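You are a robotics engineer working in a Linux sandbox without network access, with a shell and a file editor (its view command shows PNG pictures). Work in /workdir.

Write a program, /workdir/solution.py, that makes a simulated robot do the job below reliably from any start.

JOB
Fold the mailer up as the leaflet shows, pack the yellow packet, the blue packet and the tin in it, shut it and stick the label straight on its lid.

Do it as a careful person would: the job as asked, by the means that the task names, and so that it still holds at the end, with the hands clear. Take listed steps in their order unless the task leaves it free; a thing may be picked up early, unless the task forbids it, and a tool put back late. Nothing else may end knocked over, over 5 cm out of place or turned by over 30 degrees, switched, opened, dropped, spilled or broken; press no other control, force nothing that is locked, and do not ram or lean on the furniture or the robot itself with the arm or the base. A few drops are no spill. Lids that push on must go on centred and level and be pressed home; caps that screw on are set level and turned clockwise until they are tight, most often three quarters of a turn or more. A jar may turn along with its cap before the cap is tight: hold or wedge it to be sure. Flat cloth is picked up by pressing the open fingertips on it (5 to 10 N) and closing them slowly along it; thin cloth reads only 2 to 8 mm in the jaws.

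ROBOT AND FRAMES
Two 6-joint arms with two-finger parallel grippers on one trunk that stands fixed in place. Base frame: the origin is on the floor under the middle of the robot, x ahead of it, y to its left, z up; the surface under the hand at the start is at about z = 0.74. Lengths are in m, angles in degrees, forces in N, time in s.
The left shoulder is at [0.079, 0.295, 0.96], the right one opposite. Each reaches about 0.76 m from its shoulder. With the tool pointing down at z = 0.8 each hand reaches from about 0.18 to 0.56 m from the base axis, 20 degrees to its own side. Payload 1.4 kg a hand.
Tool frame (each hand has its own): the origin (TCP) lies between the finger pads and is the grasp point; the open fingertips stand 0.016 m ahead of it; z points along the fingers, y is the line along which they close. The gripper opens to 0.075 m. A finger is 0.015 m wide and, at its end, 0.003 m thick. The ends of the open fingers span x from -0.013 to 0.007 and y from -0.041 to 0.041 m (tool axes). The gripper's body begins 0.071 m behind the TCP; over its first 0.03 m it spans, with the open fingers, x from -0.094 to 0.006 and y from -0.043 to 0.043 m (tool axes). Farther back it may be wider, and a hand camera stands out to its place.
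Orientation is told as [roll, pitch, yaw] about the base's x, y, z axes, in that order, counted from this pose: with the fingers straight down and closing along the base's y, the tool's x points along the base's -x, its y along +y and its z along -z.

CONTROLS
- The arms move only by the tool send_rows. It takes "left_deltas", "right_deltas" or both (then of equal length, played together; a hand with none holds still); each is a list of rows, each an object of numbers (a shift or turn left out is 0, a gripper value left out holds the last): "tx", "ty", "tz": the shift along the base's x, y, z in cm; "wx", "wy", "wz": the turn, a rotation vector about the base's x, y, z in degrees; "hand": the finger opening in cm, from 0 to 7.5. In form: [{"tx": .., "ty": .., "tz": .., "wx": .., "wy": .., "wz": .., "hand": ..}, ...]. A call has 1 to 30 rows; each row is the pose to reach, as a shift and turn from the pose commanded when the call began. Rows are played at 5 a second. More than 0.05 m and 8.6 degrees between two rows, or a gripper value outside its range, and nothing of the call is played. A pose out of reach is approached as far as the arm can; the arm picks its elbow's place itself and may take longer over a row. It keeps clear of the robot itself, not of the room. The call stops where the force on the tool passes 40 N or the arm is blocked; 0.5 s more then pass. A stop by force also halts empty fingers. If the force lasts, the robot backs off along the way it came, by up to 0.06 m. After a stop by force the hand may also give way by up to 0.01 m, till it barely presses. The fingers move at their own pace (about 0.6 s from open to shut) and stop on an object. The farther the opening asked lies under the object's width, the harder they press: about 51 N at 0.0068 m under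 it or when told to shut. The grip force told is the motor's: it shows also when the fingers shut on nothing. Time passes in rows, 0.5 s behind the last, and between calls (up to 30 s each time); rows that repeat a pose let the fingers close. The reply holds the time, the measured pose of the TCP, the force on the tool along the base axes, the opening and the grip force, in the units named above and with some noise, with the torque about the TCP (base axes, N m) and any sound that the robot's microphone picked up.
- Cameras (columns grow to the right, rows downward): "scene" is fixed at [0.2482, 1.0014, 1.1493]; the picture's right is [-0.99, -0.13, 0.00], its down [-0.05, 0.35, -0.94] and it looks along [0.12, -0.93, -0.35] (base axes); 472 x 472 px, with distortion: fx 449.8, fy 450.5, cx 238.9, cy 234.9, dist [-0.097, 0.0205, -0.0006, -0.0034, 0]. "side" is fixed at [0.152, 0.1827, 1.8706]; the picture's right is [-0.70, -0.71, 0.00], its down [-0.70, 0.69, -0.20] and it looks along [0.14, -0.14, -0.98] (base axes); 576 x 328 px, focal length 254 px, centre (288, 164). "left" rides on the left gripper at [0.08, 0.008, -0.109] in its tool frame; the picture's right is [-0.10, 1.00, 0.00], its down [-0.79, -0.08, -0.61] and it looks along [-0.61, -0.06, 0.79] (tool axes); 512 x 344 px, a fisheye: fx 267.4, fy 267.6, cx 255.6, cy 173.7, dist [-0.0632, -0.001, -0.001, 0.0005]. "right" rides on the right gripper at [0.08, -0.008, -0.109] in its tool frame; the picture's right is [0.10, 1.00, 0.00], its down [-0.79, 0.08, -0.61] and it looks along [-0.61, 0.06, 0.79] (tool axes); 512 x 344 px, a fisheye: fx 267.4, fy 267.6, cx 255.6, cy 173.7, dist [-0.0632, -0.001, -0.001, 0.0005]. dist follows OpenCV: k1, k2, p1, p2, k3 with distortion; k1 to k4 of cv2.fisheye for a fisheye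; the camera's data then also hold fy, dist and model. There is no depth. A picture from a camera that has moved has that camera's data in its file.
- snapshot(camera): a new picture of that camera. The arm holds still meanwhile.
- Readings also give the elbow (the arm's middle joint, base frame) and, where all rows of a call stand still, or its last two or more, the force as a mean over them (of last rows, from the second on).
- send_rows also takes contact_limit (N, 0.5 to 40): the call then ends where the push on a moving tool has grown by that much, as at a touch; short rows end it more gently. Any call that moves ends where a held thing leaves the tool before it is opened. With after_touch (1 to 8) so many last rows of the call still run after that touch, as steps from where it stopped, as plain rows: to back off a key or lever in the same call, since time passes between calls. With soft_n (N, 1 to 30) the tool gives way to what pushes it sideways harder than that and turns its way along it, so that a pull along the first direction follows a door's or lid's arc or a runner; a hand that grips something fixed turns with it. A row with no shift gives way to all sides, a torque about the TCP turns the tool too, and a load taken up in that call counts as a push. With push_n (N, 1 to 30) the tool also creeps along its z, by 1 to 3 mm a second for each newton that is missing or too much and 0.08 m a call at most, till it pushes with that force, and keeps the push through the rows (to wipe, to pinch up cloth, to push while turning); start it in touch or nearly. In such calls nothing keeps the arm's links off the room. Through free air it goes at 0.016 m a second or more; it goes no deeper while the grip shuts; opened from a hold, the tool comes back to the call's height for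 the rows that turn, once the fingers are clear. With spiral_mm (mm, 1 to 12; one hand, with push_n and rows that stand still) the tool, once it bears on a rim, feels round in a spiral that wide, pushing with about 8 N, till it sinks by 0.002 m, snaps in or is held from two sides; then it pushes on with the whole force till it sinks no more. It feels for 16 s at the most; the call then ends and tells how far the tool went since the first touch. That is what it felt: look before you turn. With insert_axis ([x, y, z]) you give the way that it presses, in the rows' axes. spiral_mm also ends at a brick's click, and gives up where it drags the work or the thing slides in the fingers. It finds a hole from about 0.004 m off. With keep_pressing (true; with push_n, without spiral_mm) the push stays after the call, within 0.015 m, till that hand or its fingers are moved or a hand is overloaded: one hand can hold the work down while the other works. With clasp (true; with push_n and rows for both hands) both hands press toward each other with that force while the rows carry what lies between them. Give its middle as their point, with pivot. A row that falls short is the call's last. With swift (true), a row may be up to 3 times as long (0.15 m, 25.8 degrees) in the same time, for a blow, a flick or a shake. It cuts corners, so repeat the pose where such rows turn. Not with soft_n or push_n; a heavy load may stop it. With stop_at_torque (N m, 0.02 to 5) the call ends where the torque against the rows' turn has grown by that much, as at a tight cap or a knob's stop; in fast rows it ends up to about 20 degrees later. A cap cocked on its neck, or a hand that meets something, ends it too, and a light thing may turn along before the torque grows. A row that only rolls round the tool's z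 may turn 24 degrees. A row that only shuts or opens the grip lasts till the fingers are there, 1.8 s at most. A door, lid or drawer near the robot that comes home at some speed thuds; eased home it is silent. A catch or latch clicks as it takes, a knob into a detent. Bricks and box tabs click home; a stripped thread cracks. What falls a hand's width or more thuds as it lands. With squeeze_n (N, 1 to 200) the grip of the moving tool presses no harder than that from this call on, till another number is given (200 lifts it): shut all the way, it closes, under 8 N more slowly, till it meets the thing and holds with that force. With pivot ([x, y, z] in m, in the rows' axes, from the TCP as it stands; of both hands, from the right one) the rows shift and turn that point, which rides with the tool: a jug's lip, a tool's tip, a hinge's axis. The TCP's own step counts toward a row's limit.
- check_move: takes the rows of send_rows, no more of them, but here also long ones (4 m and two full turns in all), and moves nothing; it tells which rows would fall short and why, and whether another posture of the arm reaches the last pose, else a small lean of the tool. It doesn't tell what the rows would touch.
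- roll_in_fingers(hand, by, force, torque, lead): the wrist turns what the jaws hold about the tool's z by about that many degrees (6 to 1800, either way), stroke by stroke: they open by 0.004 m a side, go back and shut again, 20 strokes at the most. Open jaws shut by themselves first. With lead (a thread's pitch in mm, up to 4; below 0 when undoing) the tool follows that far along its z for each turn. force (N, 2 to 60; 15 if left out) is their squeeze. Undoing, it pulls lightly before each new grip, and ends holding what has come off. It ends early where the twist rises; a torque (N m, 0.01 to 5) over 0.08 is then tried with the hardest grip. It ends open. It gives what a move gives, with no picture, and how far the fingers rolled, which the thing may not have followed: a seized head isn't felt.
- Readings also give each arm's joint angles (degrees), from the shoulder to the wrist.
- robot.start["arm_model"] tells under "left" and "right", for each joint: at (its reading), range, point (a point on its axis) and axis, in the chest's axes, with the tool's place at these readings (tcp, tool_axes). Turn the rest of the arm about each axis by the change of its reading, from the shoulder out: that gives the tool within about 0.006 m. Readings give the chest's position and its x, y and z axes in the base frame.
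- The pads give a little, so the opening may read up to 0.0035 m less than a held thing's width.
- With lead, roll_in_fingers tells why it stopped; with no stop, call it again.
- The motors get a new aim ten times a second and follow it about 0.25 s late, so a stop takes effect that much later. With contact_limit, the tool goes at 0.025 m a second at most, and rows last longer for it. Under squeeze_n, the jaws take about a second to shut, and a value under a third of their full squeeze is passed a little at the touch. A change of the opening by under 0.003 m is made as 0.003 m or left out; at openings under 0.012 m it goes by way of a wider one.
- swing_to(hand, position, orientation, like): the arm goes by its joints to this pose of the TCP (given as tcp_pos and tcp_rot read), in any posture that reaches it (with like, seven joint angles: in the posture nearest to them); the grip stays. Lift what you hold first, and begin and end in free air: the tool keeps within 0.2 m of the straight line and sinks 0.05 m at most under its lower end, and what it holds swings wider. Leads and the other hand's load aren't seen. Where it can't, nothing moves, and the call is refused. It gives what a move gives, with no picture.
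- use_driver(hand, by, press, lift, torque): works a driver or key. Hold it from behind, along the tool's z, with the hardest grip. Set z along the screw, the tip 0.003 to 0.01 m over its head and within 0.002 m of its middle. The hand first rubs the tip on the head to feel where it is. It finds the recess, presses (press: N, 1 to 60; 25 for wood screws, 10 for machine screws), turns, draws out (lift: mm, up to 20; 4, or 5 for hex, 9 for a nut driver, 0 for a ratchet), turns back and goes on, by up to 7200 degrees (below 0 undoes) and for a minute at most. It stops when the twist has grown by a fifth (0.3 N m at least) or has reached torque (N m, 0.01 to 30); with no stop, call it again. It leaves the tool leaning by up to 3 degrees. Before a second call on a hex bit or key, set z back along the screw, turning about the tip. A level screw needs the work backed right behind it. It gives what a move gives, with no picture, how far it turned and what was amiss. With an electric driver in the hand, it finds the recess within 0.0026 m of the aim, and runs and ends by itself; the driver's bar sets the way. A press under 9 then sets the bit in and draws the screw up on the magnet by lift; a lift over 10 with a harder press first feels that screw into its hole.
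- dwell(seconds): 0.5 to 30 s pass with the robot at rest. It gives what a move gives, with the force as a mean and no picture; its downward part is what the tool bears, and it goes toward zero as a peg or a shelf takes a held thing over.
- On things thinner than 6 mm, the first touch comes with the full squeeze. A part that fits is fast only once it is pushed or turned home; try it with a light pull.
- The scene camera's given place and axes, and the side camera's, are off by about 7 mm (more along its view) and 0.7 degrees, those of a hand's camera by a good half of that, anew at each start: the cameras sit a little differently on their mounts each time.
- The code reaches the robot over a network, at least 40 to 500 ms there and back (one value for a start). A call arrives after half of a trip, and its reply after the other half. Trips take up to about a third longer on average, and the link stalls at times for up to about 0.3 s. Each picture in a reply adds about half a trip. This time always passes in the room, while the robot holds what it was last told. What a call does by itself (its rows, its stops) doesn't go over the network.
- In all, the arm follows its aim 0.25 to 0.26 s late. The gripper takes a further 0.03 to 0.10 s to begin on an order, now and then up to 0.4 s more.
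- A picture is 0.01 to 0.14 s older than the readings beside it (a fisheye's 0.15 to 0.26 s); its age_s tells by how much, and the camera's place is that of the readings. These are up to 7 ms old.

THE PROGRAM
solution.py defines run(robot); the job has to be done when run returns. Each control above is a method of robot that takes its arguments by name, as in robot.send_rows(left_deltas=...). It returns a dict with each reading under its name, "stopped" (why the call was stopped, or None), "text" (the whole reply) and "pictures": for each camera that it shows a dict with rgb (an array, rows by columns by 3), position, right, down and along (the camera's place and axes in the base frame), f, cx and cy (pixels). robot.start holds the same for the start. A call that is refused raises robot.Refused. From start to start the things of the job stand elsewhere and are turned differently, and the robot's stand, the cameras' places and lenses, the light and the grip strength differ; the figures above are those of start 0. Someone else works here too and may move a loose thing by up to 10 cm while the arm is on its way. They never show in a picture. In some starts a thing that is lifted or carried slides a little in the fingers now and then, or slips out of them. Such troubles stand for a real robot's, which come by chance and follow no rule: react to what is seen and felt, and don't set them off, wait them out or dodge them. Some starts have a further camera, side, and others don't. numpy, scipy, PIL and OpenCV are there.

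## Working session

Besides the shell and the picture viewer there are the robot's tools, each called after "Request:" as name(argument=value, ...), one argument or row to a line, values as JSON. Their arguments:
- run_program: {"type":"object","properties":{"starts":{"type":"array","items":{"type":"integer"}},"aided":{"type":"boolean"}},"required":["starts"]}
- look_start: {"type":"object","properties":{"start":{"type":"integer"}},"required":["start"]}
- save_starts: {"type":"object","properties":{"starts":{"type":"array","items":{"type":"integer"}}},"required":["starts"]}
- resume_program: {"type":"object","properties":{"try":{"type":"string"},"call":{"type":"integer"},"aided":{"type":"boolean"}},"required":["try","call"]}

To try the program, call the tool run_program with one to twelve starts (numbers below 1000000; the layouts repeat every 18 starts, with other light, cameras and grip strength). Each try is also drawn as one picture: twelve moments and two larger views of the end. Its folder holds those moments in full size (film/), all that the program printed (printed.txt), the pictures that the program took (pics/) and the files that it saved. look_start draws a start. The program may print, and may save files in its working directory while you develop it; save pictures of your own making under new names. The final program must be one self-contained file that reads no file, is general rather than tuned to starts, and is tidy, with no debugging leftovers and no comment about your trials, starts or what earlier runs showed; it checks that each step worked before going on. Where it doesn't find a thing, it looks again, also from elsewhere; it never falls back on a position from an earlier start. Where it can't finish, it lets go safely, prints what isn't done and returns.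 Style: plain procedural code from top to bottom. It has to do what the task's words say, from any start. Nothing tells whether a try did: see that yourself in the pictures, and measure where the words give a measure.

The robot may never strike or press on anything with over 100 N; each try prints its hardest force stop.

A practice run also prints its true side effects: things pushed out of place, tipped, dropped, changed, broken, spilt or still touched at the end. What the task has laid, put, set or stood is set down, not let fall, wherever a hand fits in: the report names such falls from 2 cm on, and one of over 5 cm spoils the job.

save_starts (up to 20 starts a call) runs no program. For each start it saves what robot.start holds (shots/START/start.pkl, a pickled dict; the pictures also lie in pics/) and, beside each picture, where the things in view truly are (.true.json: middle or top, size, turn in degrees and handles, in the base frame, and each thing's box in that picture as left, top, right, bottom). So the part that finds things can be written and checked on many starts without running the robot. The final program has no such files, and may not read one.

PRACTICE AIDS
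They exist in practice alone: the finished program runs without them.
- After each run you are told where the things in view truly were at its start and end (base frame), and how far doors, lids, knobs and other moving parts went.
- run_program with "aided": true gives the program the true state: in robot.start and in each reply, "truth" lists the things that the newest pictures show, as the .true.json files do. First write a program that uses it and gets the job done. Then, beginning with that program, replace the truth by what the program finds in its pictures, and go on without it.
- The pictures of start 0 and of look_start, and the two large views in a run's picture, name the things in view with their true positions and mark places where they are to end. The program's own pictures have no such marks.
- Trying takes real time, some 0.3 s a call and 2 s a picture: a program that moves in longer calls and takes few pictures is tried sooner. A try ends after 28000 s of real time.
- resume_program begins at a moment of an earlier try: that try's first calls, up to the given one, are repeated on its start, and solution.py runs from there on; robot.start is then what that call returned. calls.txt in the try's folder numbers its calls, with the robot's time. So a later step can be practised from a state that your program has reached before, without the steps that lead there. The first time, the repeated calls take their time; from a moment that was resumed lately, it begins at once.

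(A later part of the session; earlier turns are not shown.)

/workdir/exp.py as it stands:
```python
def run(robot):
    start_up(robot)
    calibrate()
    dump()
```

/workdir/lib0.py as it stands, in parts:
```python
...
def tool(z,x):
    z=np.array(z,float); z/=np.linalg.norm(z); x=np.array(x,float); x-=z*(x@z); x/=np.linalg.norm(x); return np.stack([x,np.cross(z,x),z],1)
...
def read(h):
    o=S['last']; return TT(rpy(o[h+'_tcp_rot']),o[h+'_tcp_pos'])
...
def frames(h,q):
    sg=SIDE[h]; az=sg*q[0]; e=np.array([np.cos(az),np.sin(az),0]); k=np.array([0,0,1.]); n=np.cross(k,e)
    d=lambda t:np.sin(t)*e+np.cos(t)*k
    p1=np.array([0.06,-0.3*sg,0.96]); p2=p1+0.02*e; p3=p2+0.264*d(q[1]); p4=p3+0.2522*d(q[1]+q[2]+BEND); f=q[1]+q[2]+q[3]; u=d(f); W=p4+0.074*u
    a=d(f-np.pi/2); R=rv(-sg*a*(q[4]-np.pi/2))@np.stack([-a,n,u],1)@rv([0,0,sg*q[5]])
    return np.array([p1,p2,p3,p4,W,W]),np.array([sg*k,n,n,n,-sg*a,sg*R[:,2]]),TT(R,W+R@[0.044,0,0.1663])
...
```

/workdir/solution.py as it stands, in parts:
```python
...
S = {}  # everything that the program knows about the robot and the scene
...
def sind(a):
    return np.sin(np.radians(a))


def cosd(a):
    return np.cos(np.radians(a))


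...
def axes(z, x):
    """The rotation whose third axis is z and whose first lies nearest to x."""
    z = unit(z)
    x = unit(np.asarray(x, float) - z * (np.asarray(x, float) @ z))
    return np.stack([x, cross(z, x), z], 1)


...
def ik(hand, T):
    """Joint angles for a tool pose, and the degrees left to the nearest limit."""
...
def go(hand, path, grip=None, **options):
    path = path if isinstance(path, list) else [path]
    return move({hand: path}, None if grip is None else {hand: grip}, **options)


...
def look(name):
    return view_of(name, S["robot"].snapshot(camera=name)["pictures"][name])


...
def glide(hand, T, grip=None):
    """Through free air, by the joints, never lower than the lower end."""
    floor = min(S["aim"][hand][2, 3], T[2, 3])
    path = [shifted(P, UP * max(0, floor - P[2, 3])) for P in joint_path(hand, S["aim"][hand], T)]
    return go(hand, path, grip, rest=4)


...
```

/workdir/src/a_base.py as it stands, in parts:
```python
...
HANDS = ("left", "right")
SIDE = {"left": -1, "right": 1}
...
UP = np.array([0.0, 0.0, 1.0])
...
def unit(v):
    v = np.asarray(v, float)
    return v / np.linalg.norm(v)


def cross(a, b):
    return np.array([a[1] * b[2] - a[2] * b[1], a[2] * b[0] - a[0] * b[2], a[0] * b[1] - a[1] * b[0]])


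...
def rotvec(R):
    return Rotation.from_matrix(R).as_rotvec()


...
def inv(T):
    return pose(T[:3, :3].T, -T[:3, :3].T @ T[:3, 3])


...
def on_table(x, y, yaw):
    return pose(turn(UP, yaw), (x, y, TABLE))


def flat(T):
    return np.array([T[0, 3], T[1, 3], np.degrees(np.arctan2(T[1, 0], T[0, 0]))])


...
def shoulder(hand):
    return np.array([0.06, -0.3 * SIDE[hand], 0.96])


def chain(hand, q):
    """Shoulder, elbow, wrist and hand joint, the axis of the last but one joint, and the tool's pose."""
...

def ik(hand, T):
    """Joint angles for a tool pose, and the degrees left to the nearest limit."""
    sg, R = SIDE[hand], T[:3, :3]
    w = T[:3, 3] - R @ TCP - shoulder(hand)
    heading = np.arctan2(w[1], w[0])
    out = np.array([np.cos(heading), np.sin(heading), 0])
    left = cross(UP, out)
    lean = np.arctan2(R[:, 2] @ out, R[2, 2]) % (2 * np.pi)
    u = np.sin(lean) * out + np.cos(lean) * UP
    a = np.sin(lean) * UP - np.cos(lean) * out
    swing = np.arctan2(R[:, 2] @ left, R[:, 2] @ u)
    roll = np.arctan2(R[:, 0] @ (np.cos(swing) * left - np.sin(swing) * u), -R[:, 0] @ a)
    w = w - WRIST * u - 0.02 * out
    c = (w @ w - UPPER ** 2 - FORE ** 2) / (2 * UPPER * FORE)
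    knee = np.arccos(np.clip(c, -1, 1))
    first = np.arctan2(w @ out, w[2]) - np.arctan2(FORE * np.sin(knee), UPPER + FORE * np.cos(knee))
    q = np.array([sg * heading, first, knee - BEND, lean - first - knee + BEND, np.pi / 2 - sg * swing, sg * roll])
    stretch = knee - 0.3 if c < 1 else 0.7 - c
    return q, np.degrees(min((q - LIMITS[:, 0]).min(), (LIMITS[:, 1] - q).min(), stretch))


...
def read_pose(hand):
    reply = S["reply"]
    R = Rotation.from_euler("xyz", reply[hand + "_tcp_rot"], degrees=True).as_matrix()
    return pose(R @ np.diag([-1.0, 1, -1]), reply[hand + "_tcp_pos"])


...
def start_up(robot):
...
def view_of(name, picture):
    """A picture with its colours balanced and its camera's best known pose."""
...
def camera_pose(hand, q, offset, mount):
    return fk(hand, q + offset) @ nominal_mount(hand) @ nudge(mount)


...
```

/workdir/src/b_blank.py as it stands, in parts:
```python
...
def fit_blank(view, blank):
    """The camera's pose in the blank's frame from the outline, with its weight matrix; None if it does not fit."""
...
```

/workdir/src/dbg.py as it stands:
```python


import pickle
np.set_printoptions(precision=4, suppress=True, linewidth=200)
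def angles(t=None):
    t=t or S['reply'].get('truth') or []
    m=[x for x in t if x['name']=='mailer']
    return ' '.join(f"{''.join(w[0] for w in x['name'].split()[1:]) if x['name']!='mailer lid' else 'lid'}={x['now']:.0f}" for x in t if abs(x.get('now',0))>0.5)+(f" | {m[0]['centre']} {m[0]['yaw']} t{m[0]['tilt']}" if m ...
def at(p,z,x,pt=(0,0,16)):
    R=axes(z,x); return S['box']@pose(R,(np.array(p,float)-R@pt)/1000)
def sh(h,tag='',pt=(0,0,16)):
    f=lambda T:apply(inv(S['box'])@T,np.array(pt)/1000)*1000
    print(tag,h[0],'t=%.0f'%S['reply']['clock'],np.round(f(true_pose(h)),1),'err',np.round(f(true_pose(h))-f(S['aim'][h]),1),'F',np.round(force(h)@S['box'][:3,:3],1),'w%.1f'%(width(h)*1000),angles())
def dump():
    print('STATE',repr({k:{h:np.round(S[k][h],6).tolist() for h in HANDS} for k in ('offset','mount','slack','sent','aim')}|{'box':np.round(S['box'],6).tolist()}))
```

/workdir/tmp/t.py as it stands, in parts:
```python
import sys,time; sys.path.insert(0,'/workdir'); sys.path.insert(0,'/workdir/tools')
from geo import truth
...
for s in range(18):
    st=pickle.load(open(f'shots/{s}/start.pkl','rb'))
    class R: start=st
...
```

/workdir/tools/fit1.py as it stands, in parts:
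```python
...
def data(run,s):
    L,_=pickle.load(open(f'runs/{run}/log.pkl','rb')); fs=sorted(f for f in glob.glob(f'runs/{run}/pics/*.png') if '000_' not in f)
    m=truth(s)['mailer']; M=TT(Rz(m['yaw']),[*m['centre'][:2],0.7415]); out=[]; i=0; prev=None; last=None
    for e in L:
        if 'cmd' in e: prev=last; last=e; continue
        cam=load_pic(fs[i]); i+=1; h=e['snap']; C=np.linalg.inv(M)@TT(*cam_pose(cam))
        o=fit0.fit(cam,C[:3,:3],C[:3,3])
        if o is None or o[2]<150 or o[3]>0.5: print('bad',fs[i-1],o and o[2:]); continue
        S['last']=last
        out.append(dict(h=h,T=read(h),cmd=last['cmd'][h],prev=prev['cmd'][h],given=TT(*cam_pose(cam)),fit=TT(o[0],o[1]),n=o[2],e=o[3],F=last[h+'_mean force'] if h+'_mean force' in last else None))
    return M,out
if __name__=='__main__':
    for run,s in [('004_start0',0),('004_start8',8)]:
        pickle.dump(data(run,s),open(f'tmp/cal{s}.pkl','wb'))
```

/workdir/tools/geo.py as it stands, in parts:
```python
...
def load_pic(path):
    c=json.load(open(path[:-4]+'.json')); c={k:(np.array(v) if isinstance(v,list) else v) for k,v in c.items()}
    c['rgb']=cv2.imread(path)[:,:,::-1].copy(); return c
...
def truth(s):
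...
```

View /workdir/tmp/a.png

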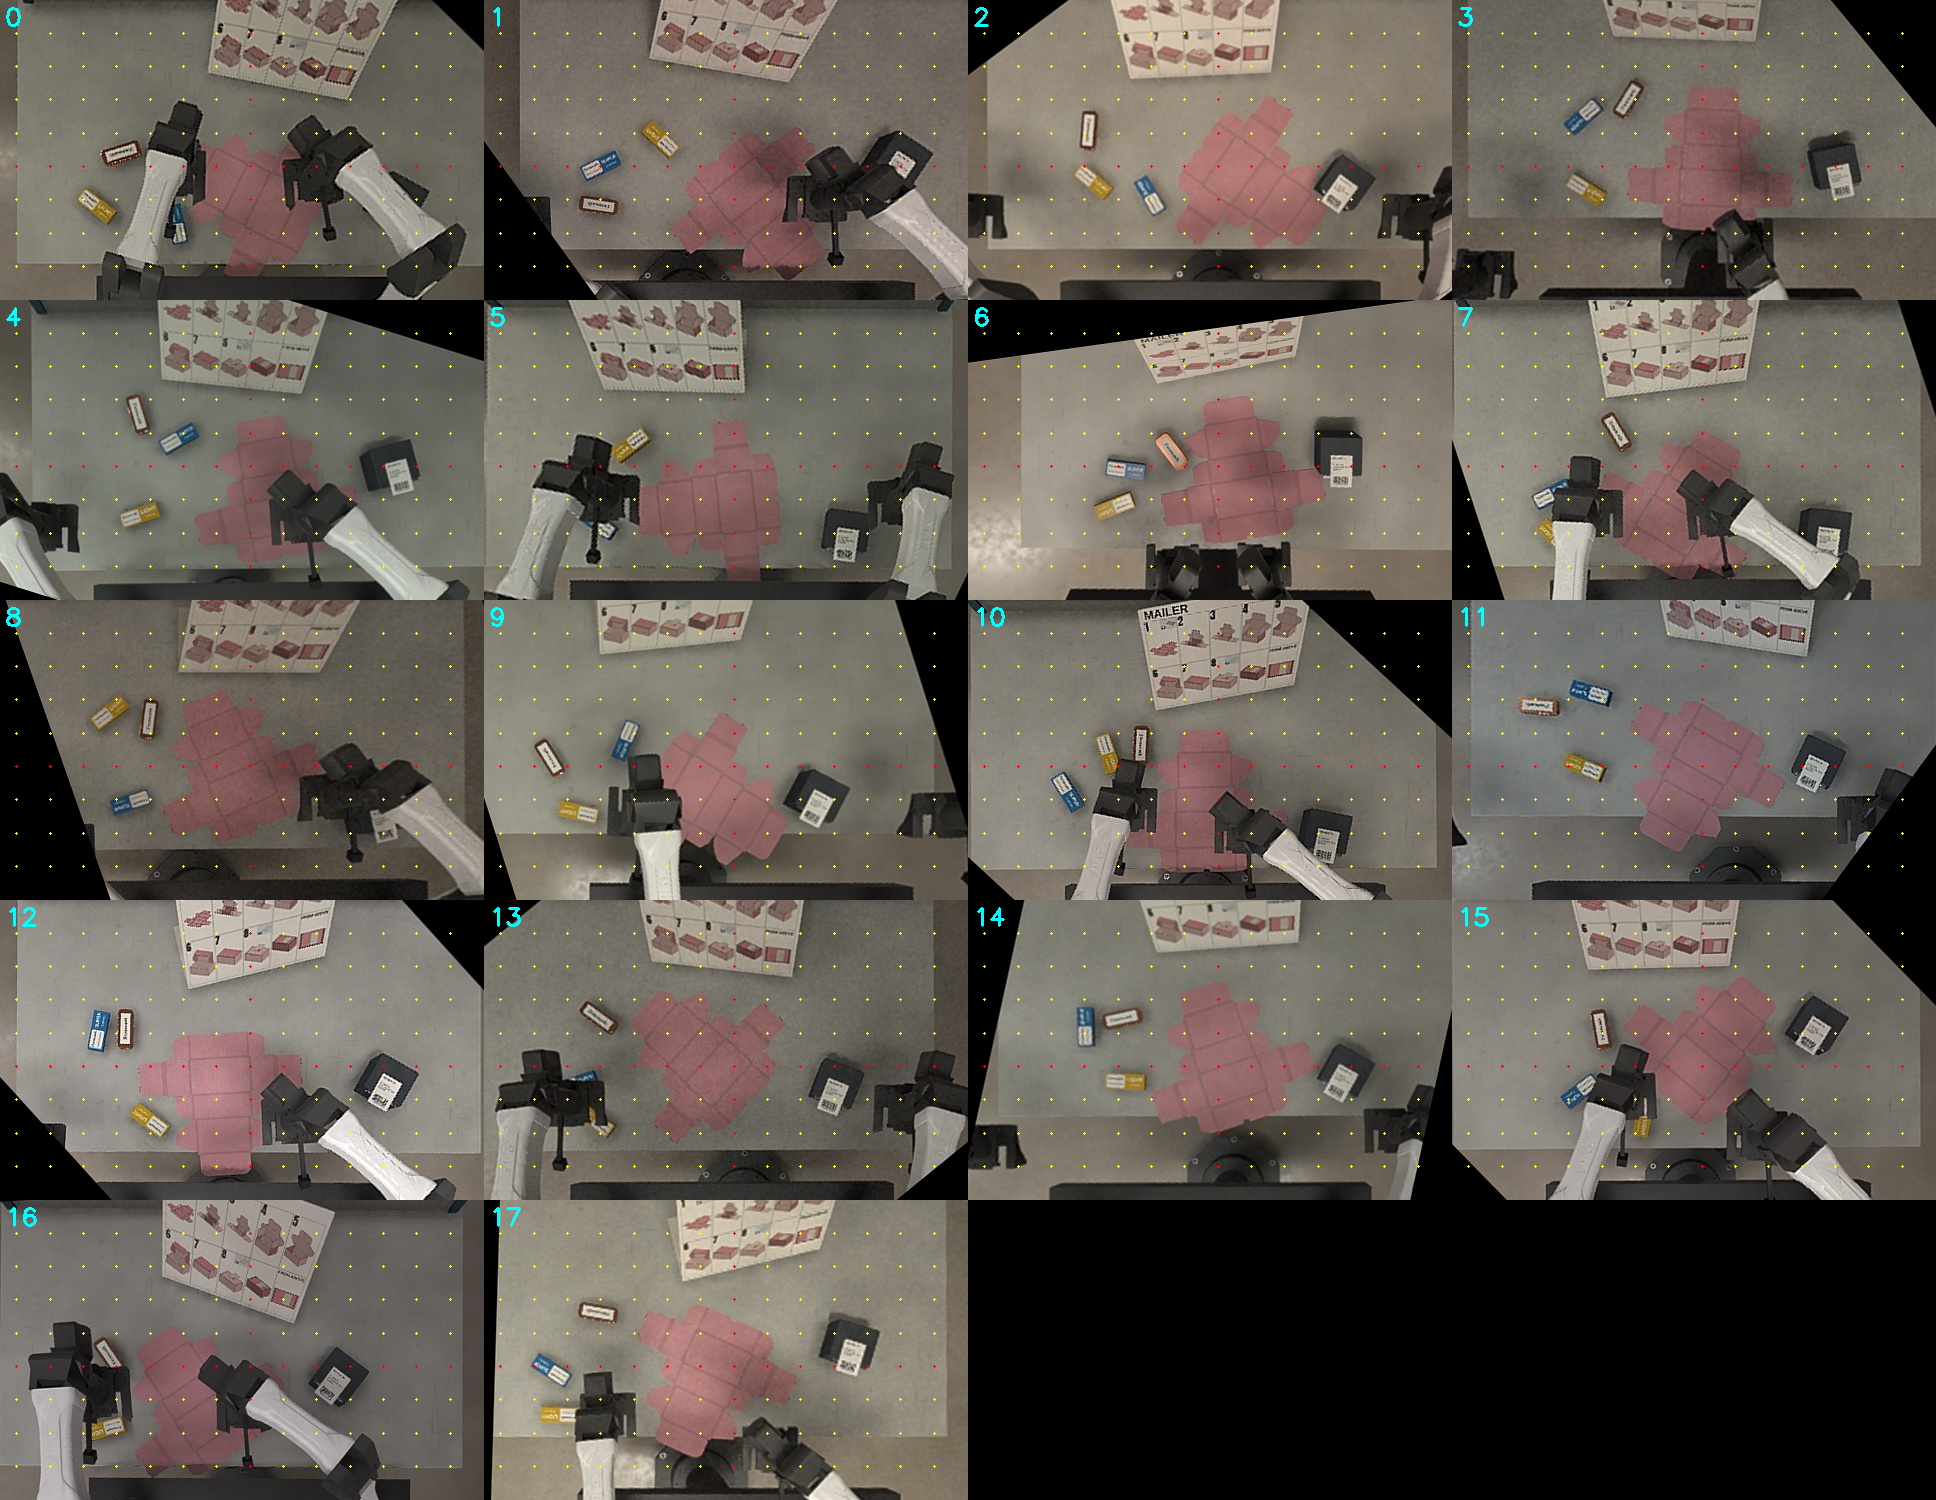

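```bash
cd /workdir
cat > tmp/an2.py <<'E'
import sys; sys.path.insert(0,'/workdir'); sys.path.insert(0,'/workdir/tools')
from solution import *
import lib0, geo, glob
def grav(h,q):
    P,A,T=lib0.frames(h,q); pts=[((P[1]+P[2])/2,1.3,2),((P[2]+P[3])/2,1.0,3),(P[3],0.45,4),(P[4],0.4,5),(P[4]+T[:3,2]*0.07,0.7,6)]
    return np.array([sum(np.cross(p-P[j],[0,0,-9.8*m])@A[j] for p,m,l in pts if l>j) for j in range(6)])
def shots_of(run,s):
    class R: start=pickle.load(open(f'shots/{s}/start.pkl','rb'))
    start_up(R); m=geo.truth(s)['mailer']; B=on_table(*m['centre'][:2],m['yaw']); out=[]
    for f in sorted(glob.glob(f'runs/{run}/pics/*.png')):
        h=f[:-4].split('_')[-1]
        if h not in HANDS: continue
        v=view_of(h,geo.load_pic(f)); fit=fit_blank(v,B)
        if fit: out.append((h,v['joints'],*fit,grav(h,v['joints'])))
    return B,out
prior=np.tile(np.r_[np.radians([1.5,1.5,1.5,3,2,3]),np.radians([0.4]*3),[0.004]*3],2)
for run,s in [('004_start0',0),('004_start8',8),('006_start15',15)]:
    B,shots=shots_of(run,s); print(s,len(shots))
    for use in ['','g','z','b','gz','L','gL']:
        def res(x):
            e=[x[:24]/prior,x[27:33]/0.01,x[33:34]/0.005,x[34:40]/0.005,x[40:46]/0.003]
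            for h,q,T,W,g in shots:
                i=HANDS.index(h); a=x[12*i:12*i+12]
                C=camera_pose(h,q,a[:6]+(x[27:33]*g if 'g' in use else 0),a[6:])
                if 'z' in use: C[2,3]+=x[33]
                if 'b' in use: C[:3,3]+=x[34+3*i:37+3*i]
                if 'L' in use: P=chain(h,q)[0]; C[:3,3]+=sum(unit(P[k+1]-P[k])*x[40+3*i+k] for k in range(3))
                D=inv(on_table(*x[24:27])@T)@C; e.append(W@np.r_[rotvec(D[:3,:3]),D[:3,3]])
            return np.concatenate(e)
        x0=np.zeros(46); x0[24:27]=flat(B); o=least_squares(res,x0,x_scale=np.r_[prior,.01,.01,1,[.005]*19]); x=o.x
        sdv=np.sqrt(np.diag(np.linalg.inv(o.jac.T@o.jac)))
        print('  %-3s cost %.0f'%(use,2*o.cost),'blank',np.round((x[24:26]-x0[24:26])*1000,1),'+-',np.round(sdv[24:26]*1000,1),np.round(np.degrees(x[[0,1,2,3,12,13,14,15]]),1),np.round(np.degrees(x[28:32]),2) if 'g' in use else '',np.round(x[33]*1000,1) if 'z' in use else '',np.round(x[34:40]*1000,1) if 'b' in use else '',np.round(x[40:]*1000,1) if 'L' in use else '')
E
python3 tmp/an2.py
```

```text
0 45
      cost 9845 blank [-11.8  -9.4] +- [0.4 0.5] [ 1.5  0.2  0.1  0.7 -0.7  0.4  0.5  3.3]    
  g   cost 9565 blank [-11.5  -9.3] +- [0.4 0.5] [ 1.5  0.1 -1.4  0.9 -0.8  0.4 -1.4  3.8] [-0.01  0.28  0.87  1.73]   
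  z   cost 9828 blank [-11.8  -9.3] +- [0.4 0.5] [ 1.5  0.  -0.1  1.1 -0.7  0.2  0.2  3.7]  -3.0  
  b   cost 9439 blank [-9.7 -8.4] +- [3.6 4.7] [ 0.4 -0.3  1.3  0.2 -1.2 -0.4  0.7  4. ]   [-1.7 -7.7 -0.1  1.7  7.7 -7.4] 
  gz  cost 9555 blank [-11.3  -9.3] +- [0.4 0.5] [ 1.4  0.5 -1.4  0.6 -0.8  0.7 -1.4  3.5] [-0.03  0.31  0.8   1.89] 3.0  
  L   cost 9738 blank [ -8.6 -11.3] +- [0.6 0.9] [ 1.3  0.1  0.4  0.6 -1.1  0.2  0.7  3.3]    [ 2.9  3.5 -3.   0.5  2.5 -0.3]
  gL  cost 9430 blank [ -8.3 -11.9] +- [0.6 0.9] [ 1.4  0.5 -1.8  0.6 -1.3  0.9 -2.1  3.6] [-0.03  0.43  0.46  2.18]   [ 3.2  3.7 -6.7 -0.1  1.8 -5.3]
8 46
      cost 595 blank [ -2.6 -16.9] +- [0.8 1.1] [ 2.2 -0.2  0.6 -2.5 -2.1 -0.9  2.3  0.7]    
  g   cost 554 blank [ -2.  -16.5] +- [0.8 1.2] [ 2.1 -0.5  0.2 -2.3 -2.1 -1.3  1.9  0.6] [0.03 0.05 0.64 0.26]   
  z   cost 594 blank [ -2.5 -16.7] +- [0.8 1.2] [ 2.2 -0.1  0.7 -2.6 -2.1 -0.8  2.4  0.6]  0.9  
  b   cost 574 blank [ -3.3 -14.9] +- [3.7 5.3] [ 1.6 -0.2  0.6 -2.4 -1.9 -1.2  3.4 -0. ]   [-3.7 -2.6 -0.7  3.7  2.6  2.9] 
  gz  cost 554 blank [ -2.1 -16.5] +- [0.8 1.2] [ 2.1 -0.5  0.2 -2.3 -2.1 -1.3  1.9  0.6] [0.03 0.04 0.64 0.26] -0.1  
  L   cost 547 blank [ -1.9 -14. ] +- [0.9 1.4] [ 1.8  0.1  0.3 -2.5 -1.9 -0.9  1.7  1.3]    [-1.8 -0.9 -2.2 -4.6  5.3 -6.9]
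  gL  cost 517 blank [ -2.  -14.1] +- [0.9 1.4] [ 1.9 -0.4  0.1 -2.3 -1.9 -1.4  1.4  1.4] [0.03 0.02 0.62 0.33]   [-1.7 -0.9 -0.1 -5.2  4.8 -5.7]
15 20
      cost 293 blank [ 9.2 -0.6] +- [0.5 0.8] [ 0.   0.  -0.  -2.4 -1.  -0.   0.4 -1.7]    
  g   cost 234 blank [ 8.7 -0.6] +- [0.5 0.8] [ 0.1 -0.7  0.4 -2.5 -1.  -0.8  0.8 -1.7] [ 0.07 -0.06  0.57 -0.4 ]   
  z   cost 282 blank [ 9.6 -0.7] +- [0.5 0.8] [ 0.   0.2  0.3 -2.9 -1.   0.1  0.7 -2.1]  3.0  
  b   cost 281 blank [9.6 0.4] +- [3.6 5.7] [-0.1  0.2  0.4 -3.  -0.9  0.1  0.6 -2. ]   [-0.8 -0.1  3.9  0.8  0.1  2.2] 
  gz  cost 233 blank [ 8.5 -0.6] +- [0.6 0.8] [ 0.2 -0.8  0.3 -2.3 -1.  -0.9  0.8 -1.6] [ 0.08 -0.07  0.59 -0.44] -1.0  
  L   cost 247 blank [ 8.6 -1.2] +- [0.7 1.3] [ 0.2  0.6 -0.3 -2.7 -1.   0.4  0.1 -1.7]    [-0.4 -2.  -3.8 -1.4 -1.6 -2.3]
  gL  cost 220 blank [ 8.1 -1.7] +- [0.7 1.3] [ 0.3 -0.3  0.2 -2.6 -1.  -0.5  0.5 -1.7] [ 0.06 -0.07  0.61 -0.33]   [-0.4 -0.9 -1.5 -2.  -1.  -0.2]
```

```bash
cd /workdir; cat >> src/dbg.py <<'E'
import base64, zlib
class Counter:
    def __init__(s,r,n=0): s.r=r; s.n=n; s.start=r.start; s.Refused=r.Refused
    def __getattr__(s,k):
        f=getattr(s.r,k)
        def g(**kw):
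            s.n+=1; o=f(**kw)
            if 'truth' in o: S['truth']=o['truth']
            return o
        return g
def checkpoint(name):
    st={k:v for k,v in S.items() if k not in ('robot',)}; st['calls']=S['robot'].n
    st['reply']={k:v for k,v in S['reply'].items() if k!='pictures'}
    pickle.dump(st,open(f'ck_{name}.pkl','wb')); print('CK',name,S['robot'].n)
def restore(robot):
    S.clear(); S.update(pickle.loads(zlib.decompress(base64.b64decode(CKPT)))); S['robot']=Counter(robot,S['calls'])
E
cat > tools/build.py <<'E'
#!/usr/bin/env python3
"""build.py [ckpt.pkl] : src/[a-z]_*.py + dbg + exp.py -> solution.py"""
import sys,glob,base64,zlib,pickle
s=''.join(open(f).read() for f in sorted(glob.glob('/workdir/src/?_*.py')))+open('/workdir/src/dbg.py').read()
if len(sys.argv)>1:
    b=open(sys.argv[1],'rb').read(); s+=f'\nCKPT={base64.b64encode(zlib.compress(b))!r}\n'; print('resume at call',pickle.loads(b)['calls'])
s+='\n'+open('/workdir/exp.py').read()
open('/workdir/solution.py','w').write(s); compile(s,'solution.py','exec')
E
python3 - <<'E'
import sys; sys.path.insert(0,'/workdir')
from solution import *
class R: start=pickle.load(open('shots/15/start.pkl','rb'))
start_up(R)
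st=eval([l for l in open('runs/006_start15/printed.txt') if l.startswith('STATE')][0][6:])
for k,v in st.items(): S[k]={h:np.array(v[h]) for h in HANDS} if k!='box' else np.array(v)
for k in ('sent','aim'):
    for h in HANDS: S[k][h][:3,:3]=axes(S[k][h][:3,2],S[k][h][:3,0])
d={k:v for k,v in S.items() if k!='robot'}; d['calls']=42; d['reply']={}
pickle.dump(d,open('runs/006_start15/ck_cal.pkl','wb'))
for t in (20,30,45,60):
  for X in ([0,-1,0],[0,1,0]):
    q,m=ik('right',at([250,0,0],[-sind(t),0,-cosd(t)],X,(0,38*X[1],16))); print(t,X,np.degrees(q).round(),round(m))
for t in (0,15,30):
  for X in ([0,-1,0],[-1,0,0]):
    q,m=ik('left',at([-30,0,0],[0,sind(t),-cosd(t)],X)); print(t,X,np.degrees(q).round(),round(m))
E
cat > exp.py <<'E'
def run(robot):
    restore(robot)
    D=[0,sind(25),-cosd(25)]; X=[0,-1,0]
    glide('left',at([-30,0,150],D,X),0.0); go('left',at([-30,0,15],D,X))
    for z in (8,5,2,-2,-6): go('left',at([-30,0,z],D,X),step=0.005); sh('left')
    pt=(0,-38,16); tilt=30
    Z=[-sind(tilt),0,-cosd(tilt)]
    P=lambda x,z:at([x,0,z],Z,X,pt)
    glide('right',P(255,150)); go('right',P(255,15)); look('right')
    checkpoint('a')
    for z in (6,3,0,-3): go('right',P(255,z),step=0.005); sh('right',pt=pt)
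    for x in (245,240,236,232,228): go('right',P(x,-3),step=0.003); sh('right',pt=pt)
    look('right'); look('scene')
    for x,z in ((229,2),(229,6),(229,12),(229,20),(227,30),(222,45)): go('right',P(x,z),step=0.003); sh('right',pt=pt)
    look('right'); look('scene')
    go('right',P(270,45),step=0.01); sh('right',pt=pt)
E
python3 tools/build.py runs/006_start15/ck_cal.pkl
```

```text
20 [0, -1, 0] [ 15.  26. 131.   6.  79.  57.] 44
20 [0, 1, 0] [  31.   20.  142.   -1.   84. -108.] 10
30 [0, -1, 0] [ 12.  24. 140.  -8.  72.  56.] 35
30 [0, 1, 0] [  29.   18.  152.  -18.   80. -109.] 9
45 [0, -1, 0] [  6.  26. 151. -33.  60.  55.] 24
45 [0, 1, 0] [  24.   24.  165.  -50.   72. -109.] 9
60 [0, -1, 0] [ -1.  39. 158. -65.  48.  58.] 17
60 [0, 1, 0] [  18.   50.  171.  -98.   63. -107.] -10
0 [0, -1, 0] [ 30.  86.  14.  80.  90. -10.] -33
0 [-1, 0, 0] [ 34.  72.  41.  66.  90. -96.] 10
15 [0, -1, 0] [ 29.  66.  54.  46.  87. -11.] 23
15 [-1, 0, 0] [ 33.  55.  79.  32.  88. -97.] 21
30 [0, -1, 0] [ 28.  52.  85.  13.  84. -11.] 54
30 [-1, 0, 0] [ 32.  47. 101.   2.  86. -97.] 21
resume at call 42
```

Request:
resume_program(
  try="006_start15",
  call=42,
  aided=true,
)

```text
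start 15: the program ran to its end; ended at 164 s after 30 calls; force stops 0; side effects: refill is still touched; picture: runs/007_start15/film.png
truly, at the start (base frame, m): mailer middle [0.491, 0.023, 0.741], turned -130.0 degrees; packet middle [0.343, 0.178, 0.748], turned 168.0 degrees; mailer inside top [0.494, 0.021, 0.743], turned -130.0 degrees; packet middle [0.421, 0.365, 0.748], turned 127.0 degrees; tin middle [0.603, 0.302, 0.748], turned 10.0 degrees; label middle [0.566, -0.298, 0.815], turned -123.0 degrees; mailer front wall middle [0.422, 0.081, 0.741], turned to 0.0 degrees (shut 90.0, open 0.0); mailer left front ear middle [0.494, 0.166, 0.741], turned to -0.0 degrees (shut 90.0, open 0.0); mailer right front ear middle [0.351, -0.005, 0.741], turned to -0.0 degrees (shut 90.0, open 0.0); mailer right inner wall middle [0.359, -0.135, 0.741], turned to 0.0 degrees (shut 90.0, open 0.0); mailer right wall top middle [0.384, -0.105, 0.741], turned to 0.0 degrees (shut 90.0, open 0.0); mailer right outer wall middle [0.41, -0.075, 0.741], turned to -0.0 degrees (shut 90.0, open 0.0); mailer left outer wall middle [0.573, 0.121, 0.741], turned to -0.0 degrees (shut 90.0, open 0.0); mailer left wall top middle [0.598, 0.152, 0.741], turned to 0.0 degrees (shut 90.0, open 0.0); mailer left inner wall middle [0.623, 0.182, 0.741], turned to 0.0 degrees (shut 90.0, open 0.0); mailer right back ear middle [0.488, -0.119, 0.741], turned to 0.0 degrees (shut 90.0, open 0.0)
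truly, at the end (base frame, m): mailer middle [0.503, 0.033, 0.741], turned -131.0 degrees; packet middle [0.343, 0.178, 0.748], turned 168.0 degrees; mailer inside top [0.506, 0.031, 0.743], turned -131.0 degrees; packet middle [0.421, 0.365, 0.748], turned 127.0 degrees; tin middle [0.603, 0.302, 0.748], turned 10.0 degrees; label middle [0.566, -0.298, 0.815], turned -123.0 degrees; mailer front wall middle [0.435, 0.093, 0.742], turned to 0.0 degrees (shut 90.0, open 0.0); mailer right inner wall middle [0.368, -0.123, 0.742], turned to 0.0 degrees (shut 90.0, open 0.0); mailer back wall middle [0.572, -0.026, 0.741], turned to 0.0 degrees (shut 90.0, open 0.0); mailer left outer wall middle [0.587, 0.13, 0.742], turned to 0.0 degrees (shut 90.0, open 0.0); mailer right wall top middle [0.393, -0.093, 0.741], turned to 0.0 degrees (shut 90.0, open 0.0); mailer left front ear middle [0.509, 0.176, 0.742], turned to 0.0 degrees (shut 90.0, open 0.0); mailer left back ear middle [0.644, 0.059, 0.742], turned to 0.0 degrees (shut 90.0, open 0.0); mailer right outer wall middle [0.42, -0.063, 0.741], turned to 0.0 degrees (shut 90.0, open 0.0); mailer right front ear middle [0.363, 0.008, 0.742], turned to 0.0 degrees (shut 90.0, open 0.0); mailer left wall top middle [0.613, 0.16, 0.742], turned to 0.0 degrees (shut 90.0, open 0.0)
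truly, parts that move: mailer front wall turns from 90 (shut) to 0 (open) degrees: 0 at the start, 0 to 0 on the way, 0 at the end; mailer left front ear turns from 90 (shut) to 0 (open) degrees: -0 at the start, -0 to -0 on the way, 0 at the end; mailer right front ear turns from 90 (shut) to 0 (open) degrees: -0 at the start, -0 to -0 on the way, 0 at the end; mailer right inner wall turns from 90 (shut) to 0 (open) degrees: 0 at the start, 0 to 0 on the way, 0 at the end; mailer right wall top turns from 90 (shut) to 0 (open) degrees: 0 at the start, 0 to 0 on the way, 0 at the end; mailer right outer wall turns from 90 (shut) to 0 (open) degrees: -0 at the start, -0 to -0 on the way, 0 at the end; mailer left outer wall turns from 90 (shut) to 0 (open) degrees: -0 at the start, -0 to -0 on the way, 0 at the end; mailer left wall top turns from 90 (shut) to 0 (open) degrees: 0 at the start, 0 to 0 on the way, 0 at the end
 l t=124 [-28.5   0.3   9.3] err [1.5 0.3 1.3] F [ 0.1 -0.5  0.7] w0.0  | [0.491, 0.023, 0.741] -130.0 t0
 l t=126 [-28.5  -1.2   4.6] err [ 1.5 -1.2 -0.4] F [ 0.4 -1.1  0.7] w0.0  | [0.491, 0.023, 0.741] -130.0 t0
 l t=127 [-28.3  -1.1   4.5] err [ 1.7 -1.1  2.5] F [ 0.5 -1.1  1.9] w0.0  | [0.491, 0.023, 0.741] -130.0 t0
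 l t=128 [-28.4  -0.3   4.5] err [ 1.6 -0.3  6.5] F [ 0.6 -3.   2.3] w0.0  | [0.492, 0.023, 0.741] -130.0 t0
 l t=129 [-28.5  -0.1   4.3] err [ 1.5 -0.1 10.3] F [ 0.5 -2.6  5. ] w0.0  | [0.492, 0.023, 0.741] -130.0 t0
CK a 52
 r t=138 [255.6  -2.4   5.8] err [ 0.6 -2.4 -0.2] F [ 0.2 -0.2  0.6] w75.0  | [0.492, 0.023, 0.741] -130.0 t0
 r t=139 [255.   -2.3   2.4] err [-0.  -2.3 -0.6] F [ 0.2 -0.   1.1] w75.0  | [0.492, 0.023, 0.741] -130.0 t0
 r t=141 [254.9  -2.4  -0.3] err [-0.1 -2.4 -0.3] F [0.1 0.2 0.8] w75.0  | [0.492, 0.023, 0.741] -130.0 t0
 r t=142 [254.6  -2.   -1.6] err [-0.4 -2.   1.4] F [ 1.6 -0.2  4.5] w75.0  | [0.492, 0.023, 0.741] -130.0 t0
 r t=144 [248.4  -2.2  -1.8] err [ 3.4 -2.2  1.2] F [ 3.7 -1.3  5.4] w75.0  | [0.492, 0.023, 0.741] -130.0 t0
 r t=145 [243.8  -2.8  -1.7] err [ 3.8 -2.8  1.3] F [ 3.8 -0.5  4.7] w75.0  | [0.492, 0.023, 0.741] -130.0 t0
 r t=147 [238.6  -2.6  -1.5] err [ 2.6 -2.6  1.5] F [ 1.5 -0.3  1.5] w75.0  | [0.496, 0.026, 0.741] -130.0 t0
 r t=148 [233.6  -1.   -1.5] err [ 1.6 -1.   1.5] F [ 1.1 -0.6  1.3] w75.0  | [0.5, 0.03, 0.742] -131.0 t0
 r t=150 [228.5  -0.7  -1.4] err [ 0.5 -0.7  1.6] F [ 1.6 -0.8  2.4] w75.0  | [0.503, 0.033, 0.742] -131.0 t0
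 r t=152 [228.8  -0.1   3. ] err [-0.2 -0.1  1. ] F [-0.3  0.5 -1.2] w75.0  | [0.503, 0.033, 0.741] -131.0 t0
 r t=154 [229.    0.    6.1] err [-0.   0.   0.1] F [ 0.  -0.  -0.6] w75.0  | [0.503, 0.033, 0.741] -131.0 t0
 r t=155 [228.3   0.5  12.8] err [-0.7  0.5  0.8] F [ 0.   0.2 -0.9] w75.0  | [0.503, 0.033, 0.741] -131.0 t0
 r t=157 [228.8   0.3  20. ] err [-0.2  0.3  0. ] F [-0.1  0.  -1.3] w75.0  | [0.503, 0.033, 0.741] -131.0 t0
 r t=159 [226.7  -0.7  30.1] err [-0.3 -0.7  0.1] F [ 0.2 -0.  -0.8] w75.0  | [0.503, 0.033, 0.741] -131.0 t0
 r t=161 [221.3  -0.2  45.1] err [-0.7 -0.2  0.1] F [ 0.1  0.1 -1.2] w75.0  | [0.503, 0.033, 0.741] -131.0 t0
 r t=164 [270.5   0.   44.7] err [ 0.5  0.  -0.3] F [-1.   0.2 -0.3] w75.0  | [0.503, 0.033, 0.741] -131.0 t0
```

```bash
cd /workdir
python3 - <<'E'
s=open('src/a_base.py').read()
s=s.replace('''def ik(hand, T):''','''def jacobian(hand, q, point):
    """Rows: how each joint moves a point that rides with the tool (first three) and turns the tool."""
    points, swing, T = chain(hand, q)
    sg = SIDE[hand]
    level = np.array([-sg * np.sin(q[0]), np.cos(q[0]), 0])
    spins = np.array([sg * UP, level, level, level, -sg * swing, sg * T[:3, 2]])
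    return np.c_[np.cross(spins, point - np.vstack([shoulder(hand), points, points[3]])), spins]


def ik(hand, T):''')
open('src/a_base.py','w').write(s)
E
cat > exp.py <<'E'
def rec(h):
    r=S['reply']; T=read_pose(h); q=ik(h,T)[0]; qc=ik(h,S['sent'][h])[0]
    tau=jacobian(h,q,T[:3,3])@np.r_[r[h+'_ft_force'],r[h+'_ft_torque']]
    print('REC',h,np.round(np.degrees(qc-q),2).tolist(),np.round(tau,2).tolist())
def run(robot):
    restore(robot)
    D=[0,sind(25),-cosd(25)]; X=[0,-1,0]
    for p in ([-30,0,-15],[-30,0,-25],[-40,0,-25],[-20,0,-25],[-30,10,-25],[-30,-10,-30],[-30,0,-35]): go('left',at(p,D,X),step=0.005); sh('left'); rec('left')
    pt=(0,-38,16); tilt=30
    Z=[-sind(tilt),0,-cosd(tilt)]
    P=lambda x,z:at([x,0,z],Z,X,pt)
    for x,z in ((255,-2),(245,-2),(238,-2),(232,-2),(226,-2),(220,-2)): go('right',P(x,z),step=0.003); sh('right',pt=pt); rec('right')
    sh('left')
    look('right')
    for x,z in ((222,2),(222,6),(222,12),(222,20),(220,30),(215,45)): go('right',P(x,z),step=0.003); sh('right',pt=pt)
    look('right'); look('scene')
    go('right',P(270,45),step=0.01); sh('right',pt=pt)
E
python3 tools/build.py runs/007_start15/ck_a.pkl
```

```text
resume at call 52
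```

Request:
resume_program(
  try="007_start15",
  call=52,
  aided=true,
)

```text
start 15: the program ran to its end; ended at 173 s after 23 calls; force stops 1, the hardest at 40 N; side effects: none; picture: runs/008_start15/film.png
truly, at the start (base frame, m): mailer middle [0.491, 0.023, 0.741], turned -130.0 degrees; packet middle [0.343, 0.178, 0.748], turned 168.0 degrees; mailer inside top [0.494, 0.021, 0.743], turned -130.0 degrees; packet middle [0.421, 0.365, 0.748], turned 127.0 degrees; tin middle [0.603, 0.302, 0.748], turned 10.0 degrees; label middle [0.566, -0.298, 0.815], turned -123.0 degrees; mailer front wall middle [0.422, 0.081, 0.741], turned to 0.0 degrees (shut 90.0, open 0.0); mailer left front ear middle [0.494, 0.166, 0.741], turned to -0.0 degrees (shut 90.0, open 0.0); mailer right front ear middle [0.351, -0.005, 0.741], turned to -0.0 degrees (shut 90.0, open 0.0); mailer right inner wall middle [0.359, -0.135, 0.741], turned to 0.0 degrees (shut 90.0, open 0.0); mailer right wall top middle [0.384, -0.105, 0.741], turned to 0.0 degrees (shut 90.0, open 0.0); mailer right outer wall middle [0.41, -0.075, 0.741], turned to -0.0 degrees (shut 90.0, open 0.0); mailer left outer wall middle [0.573, 0.121, 0.741], turned to -0.0 degrees (shut 90.0, open 0.0); mailer left wall top middle [0.598, 0.152, 0.741], turned to 0.0 degrees (shut 90.0, open 0.0); mailer left inner wall middle [0.623, 0.182, 0.741], turned to 0.0 degrees (shut 90.0, open 0.0); mailer right back ear middle [0.488, -0.119, 0.741], turned to 0.0 degrees (shut 90.0, open 0.0)
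truly, at the end (base frame, m): mailer middle [0.52, 0.029, 0.741], turned -134.0 degrees; packet middle [0.343, 0.178, 0.748], turned 168.0 degrees; mailer inside top [0.523, 0.026, 0.743], turned -134.0 degrees; packet middle [0.421, 0.365, 0.748], turned 127.0 degrees; tin middle [0.603, 0.302, 0.748], turned 10.0 degrees; label middle [0.566, -0.298, 0.815], turned -123.0 degrees; mailer front wall middle [0.455, 0.091, 0.742], turned to 0.0 degrees (shut 90.0, open 0.0); mailer right inner wall middle [0.377, -0.121, 0.742], turned to -0.0 degrees (shut 90.0, open 0.0); mailer back wall middle [0.585, -0.034, 0.741], turned to -0.0 degrees (shut 90.0, open 0.0); mailer left outer wall middle [0.608, 0.121, 0.742], turned to 0.0 degrees (shut 90.0, open 0.0); mailer right wall top middle [0.404, -0.092, 0.742], turned to 0.0 degrees (shut 90.0, open 0.0); mailer left front ear middle [0.532, 0.171, 0.742], turned to 0.0 degrees (shut 90.0, open 0.0); mailer right outer wall middle [0.432, -0.063, 0.742], turned to 0.0 degrees (shut 90.0, open 0.0); mailer left back ear middle [0.661, 0.048, 0.742], turned to 0.0 degrees (shut 90.0, open 0.0); mailer right front ear middle [0.378, 0.01, 0.742], turned to 0.0 degrees (shut 90.0, open 0.0); mailer right back ear middle [0.507, -0.113, 0.742], turned to 0.0 degrees (shut 90.0, open 0.0)
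truly, parts that move: mailer front wall turns from 90 (shut) to 0 (open) degrees: 0 at the start, 0 to 0 on the way, 0 at the end; mailer left front ear turns from 90 (shut) to 0 (open) degrees: -0 at the start, -0 to -0 on the way, 0 at the end; mailer right front ear turns from 90 (shut) to 0 (open) degrees: -0 at the start, -0 to -0 on the way, 0 at the end; mailer right inner wall turns from 90 (shut) to 0 (open) degrees: 0 at the start, 0 to 0 on the way, -0 at the end; mailer right wall top turns from 90 (shut) to 0 (open) degrees: 0 at the start, 0 to 0 on the way, 0 at the end; mailer right outer wall turns from 90 (shut) to 0 (open) degrees: -0 at the start, -0 to -0 on the way, 0 at the end; mailer left outer wall turns from 90 (shut) to 0 (open) degrees: -0 at the start, -0 to -0 on the way, 0 at the end; mailer left wall top turns from 90 (shut) to 0 (open) degrees: 0 at the start, 0 to 0 on the way, -0 at the end
-0.32, 2.05, 2.27, 1.39, 0.09, -0.42] [0.19, -3.85, -1.97, -0.36, -0.08, 0.04]
 l t=149 [-32.   20.8   3.6] err [-2.  20.8 38.6] F [ 1.1 -6.4 11.4] w0.0  | [0.506, 0.015, 0.741] -131.0 t0
REC left [0.13, 3.73, 1.56, -0.92, 0.44, 0.12] [0.13, -4.54, -1.31, 0.53, -0.14, 0.09]
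 r t=151 [255.3  -2.9  -1.6] err [ 0.3 -2.9  0.4] F [ 0.8 -0.1  2.4] w75.0  | [0.506, 0.015, 0.741] -131.0 t0
REC right [0.04, 0.42, 0.14, -0.52, 0.02, -0.19] [-0.01, -0.46, -0.28, -0.07, -0.07, 0.0]
 r t=153 [253.3  -2.7  -1.8] err [ 8.3 -2.7  0.2] F [ 5.  -0.1  5.2] w75.0  | [0.506, 0.015, 0.741] -131.0 t0
REC right [0.73, 0.83, -0.4, -1.98, 0.33, 0.5] [-0.45, -0.83, 0.2, 0.31, -0.01, -0.06]
#DBG stop right stopped in row 4 (right hand): the force on the tool passed its limit at 40 N (the readings are from after the stop); the commanded pose is now the measured one []
 r t=154 [247.4  -4.4  -1.3] err [0. 0. 0.] F [-0.1  0.8  0.3] w75.0  | [0.507, 0.015, 0.742] -131.0 t0
REC right [0.0, 0.0, 0.0, 0.0, 0.0, 0.0] [-0.22, -0.2, -0.3, -0.14, 0.09, -0.0]
 r t=156 [245.2  -4.6  -1.5] err [13.2 -4.6  0.5] F [ 6.8  1.2 12.1] w75.0  | [0.507, 0.015, 0.742] -131.0 t0
REC right [0.8, 1.22, -0.5, -3.9, 0.01, 0.38] [-1.43, -1.97, 0.61, 0.95, 0.25, -0.11]
 r t=158 [231.6  -1.3  -0.9] err [ 5.6 -1.3  1.1] F [ 2.4 -0.5  2. ] w75.0  | [0.512, 0.021, 0.741] -132.0 t0
REC right [0.21, 1.07, -0.44, -1.37, -0.32, 0.54] [0.09, -0.22, 0.31, 0.26, -0.13, -0.02]
 r t=160 [220.8  -0.3  -1.3] err [ 0.8 -0.3  0.7] F [1.5 0.  2. ] w75.0  | [0.52, 0.029, 0.741] -134.0 t0
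REC right [0.14, 0.56, -0.22, -0.22, 0.05, 0.07] [-0.55, -0.47, -0.26, -0.06, 0.15, -0.02]
 l t=160 [-32.3  22.5   6.4] err [-2.3 22.5 41.4] F [-0.4  0.2  0. ] w0.0  | [0.52, 0.029, 0.741] -134.0 t0
 r t=161 [222.9   0.6   0.8] err [ 0.9  0.6 -1.2] F [-1.   0.6 -1.4] w75.0  | [0.52, 0.029, 0.741] -134.0 t0
 r t=163 [222.2   1.4   5.9] err [ 0.2  1.4 -0.1] F [-0.9  0.4 -1. ] w75.0  | [0.52, 0.029, 0.741] -134.0 t0
 r t=164 [221.8   1.4  10.9] err [-0.2  1.4 -1.1] F [ 0.1  0.3 -1.2] w75.0  | [0.52, 0.029, 0.741] -134.0 t0
 r t=166 [221.5   1.9  19.8] err [-0.5  1.9 -0.2] F [-0.2 -0.3 -0.9] w75.0  | [0.52, 0.029, 0.741] -134.0 t0
 r t=168 [219.1   0.6  29.6] err [-0.9  0.6 -0.4] F [ 0.3 -0.1 -1.3] w75.0  | [0.52, 0.029, 0.741] -134.0 t0
 r t=170 [214.   -0.6  44.4] err [-1.  -0.6 -0.6] F [ 0.1  0.5 -1.3] w75.0  | [0.52, 0.029, 0.741] -134.0 t0
 r t=173 [270.3  -1.   43.3] err [ 0.3 -1.  -1.7] F [-1.   0.7 -0.5] w75.0  | [0.52, 0.029, 0.741] -134.0 t0
```

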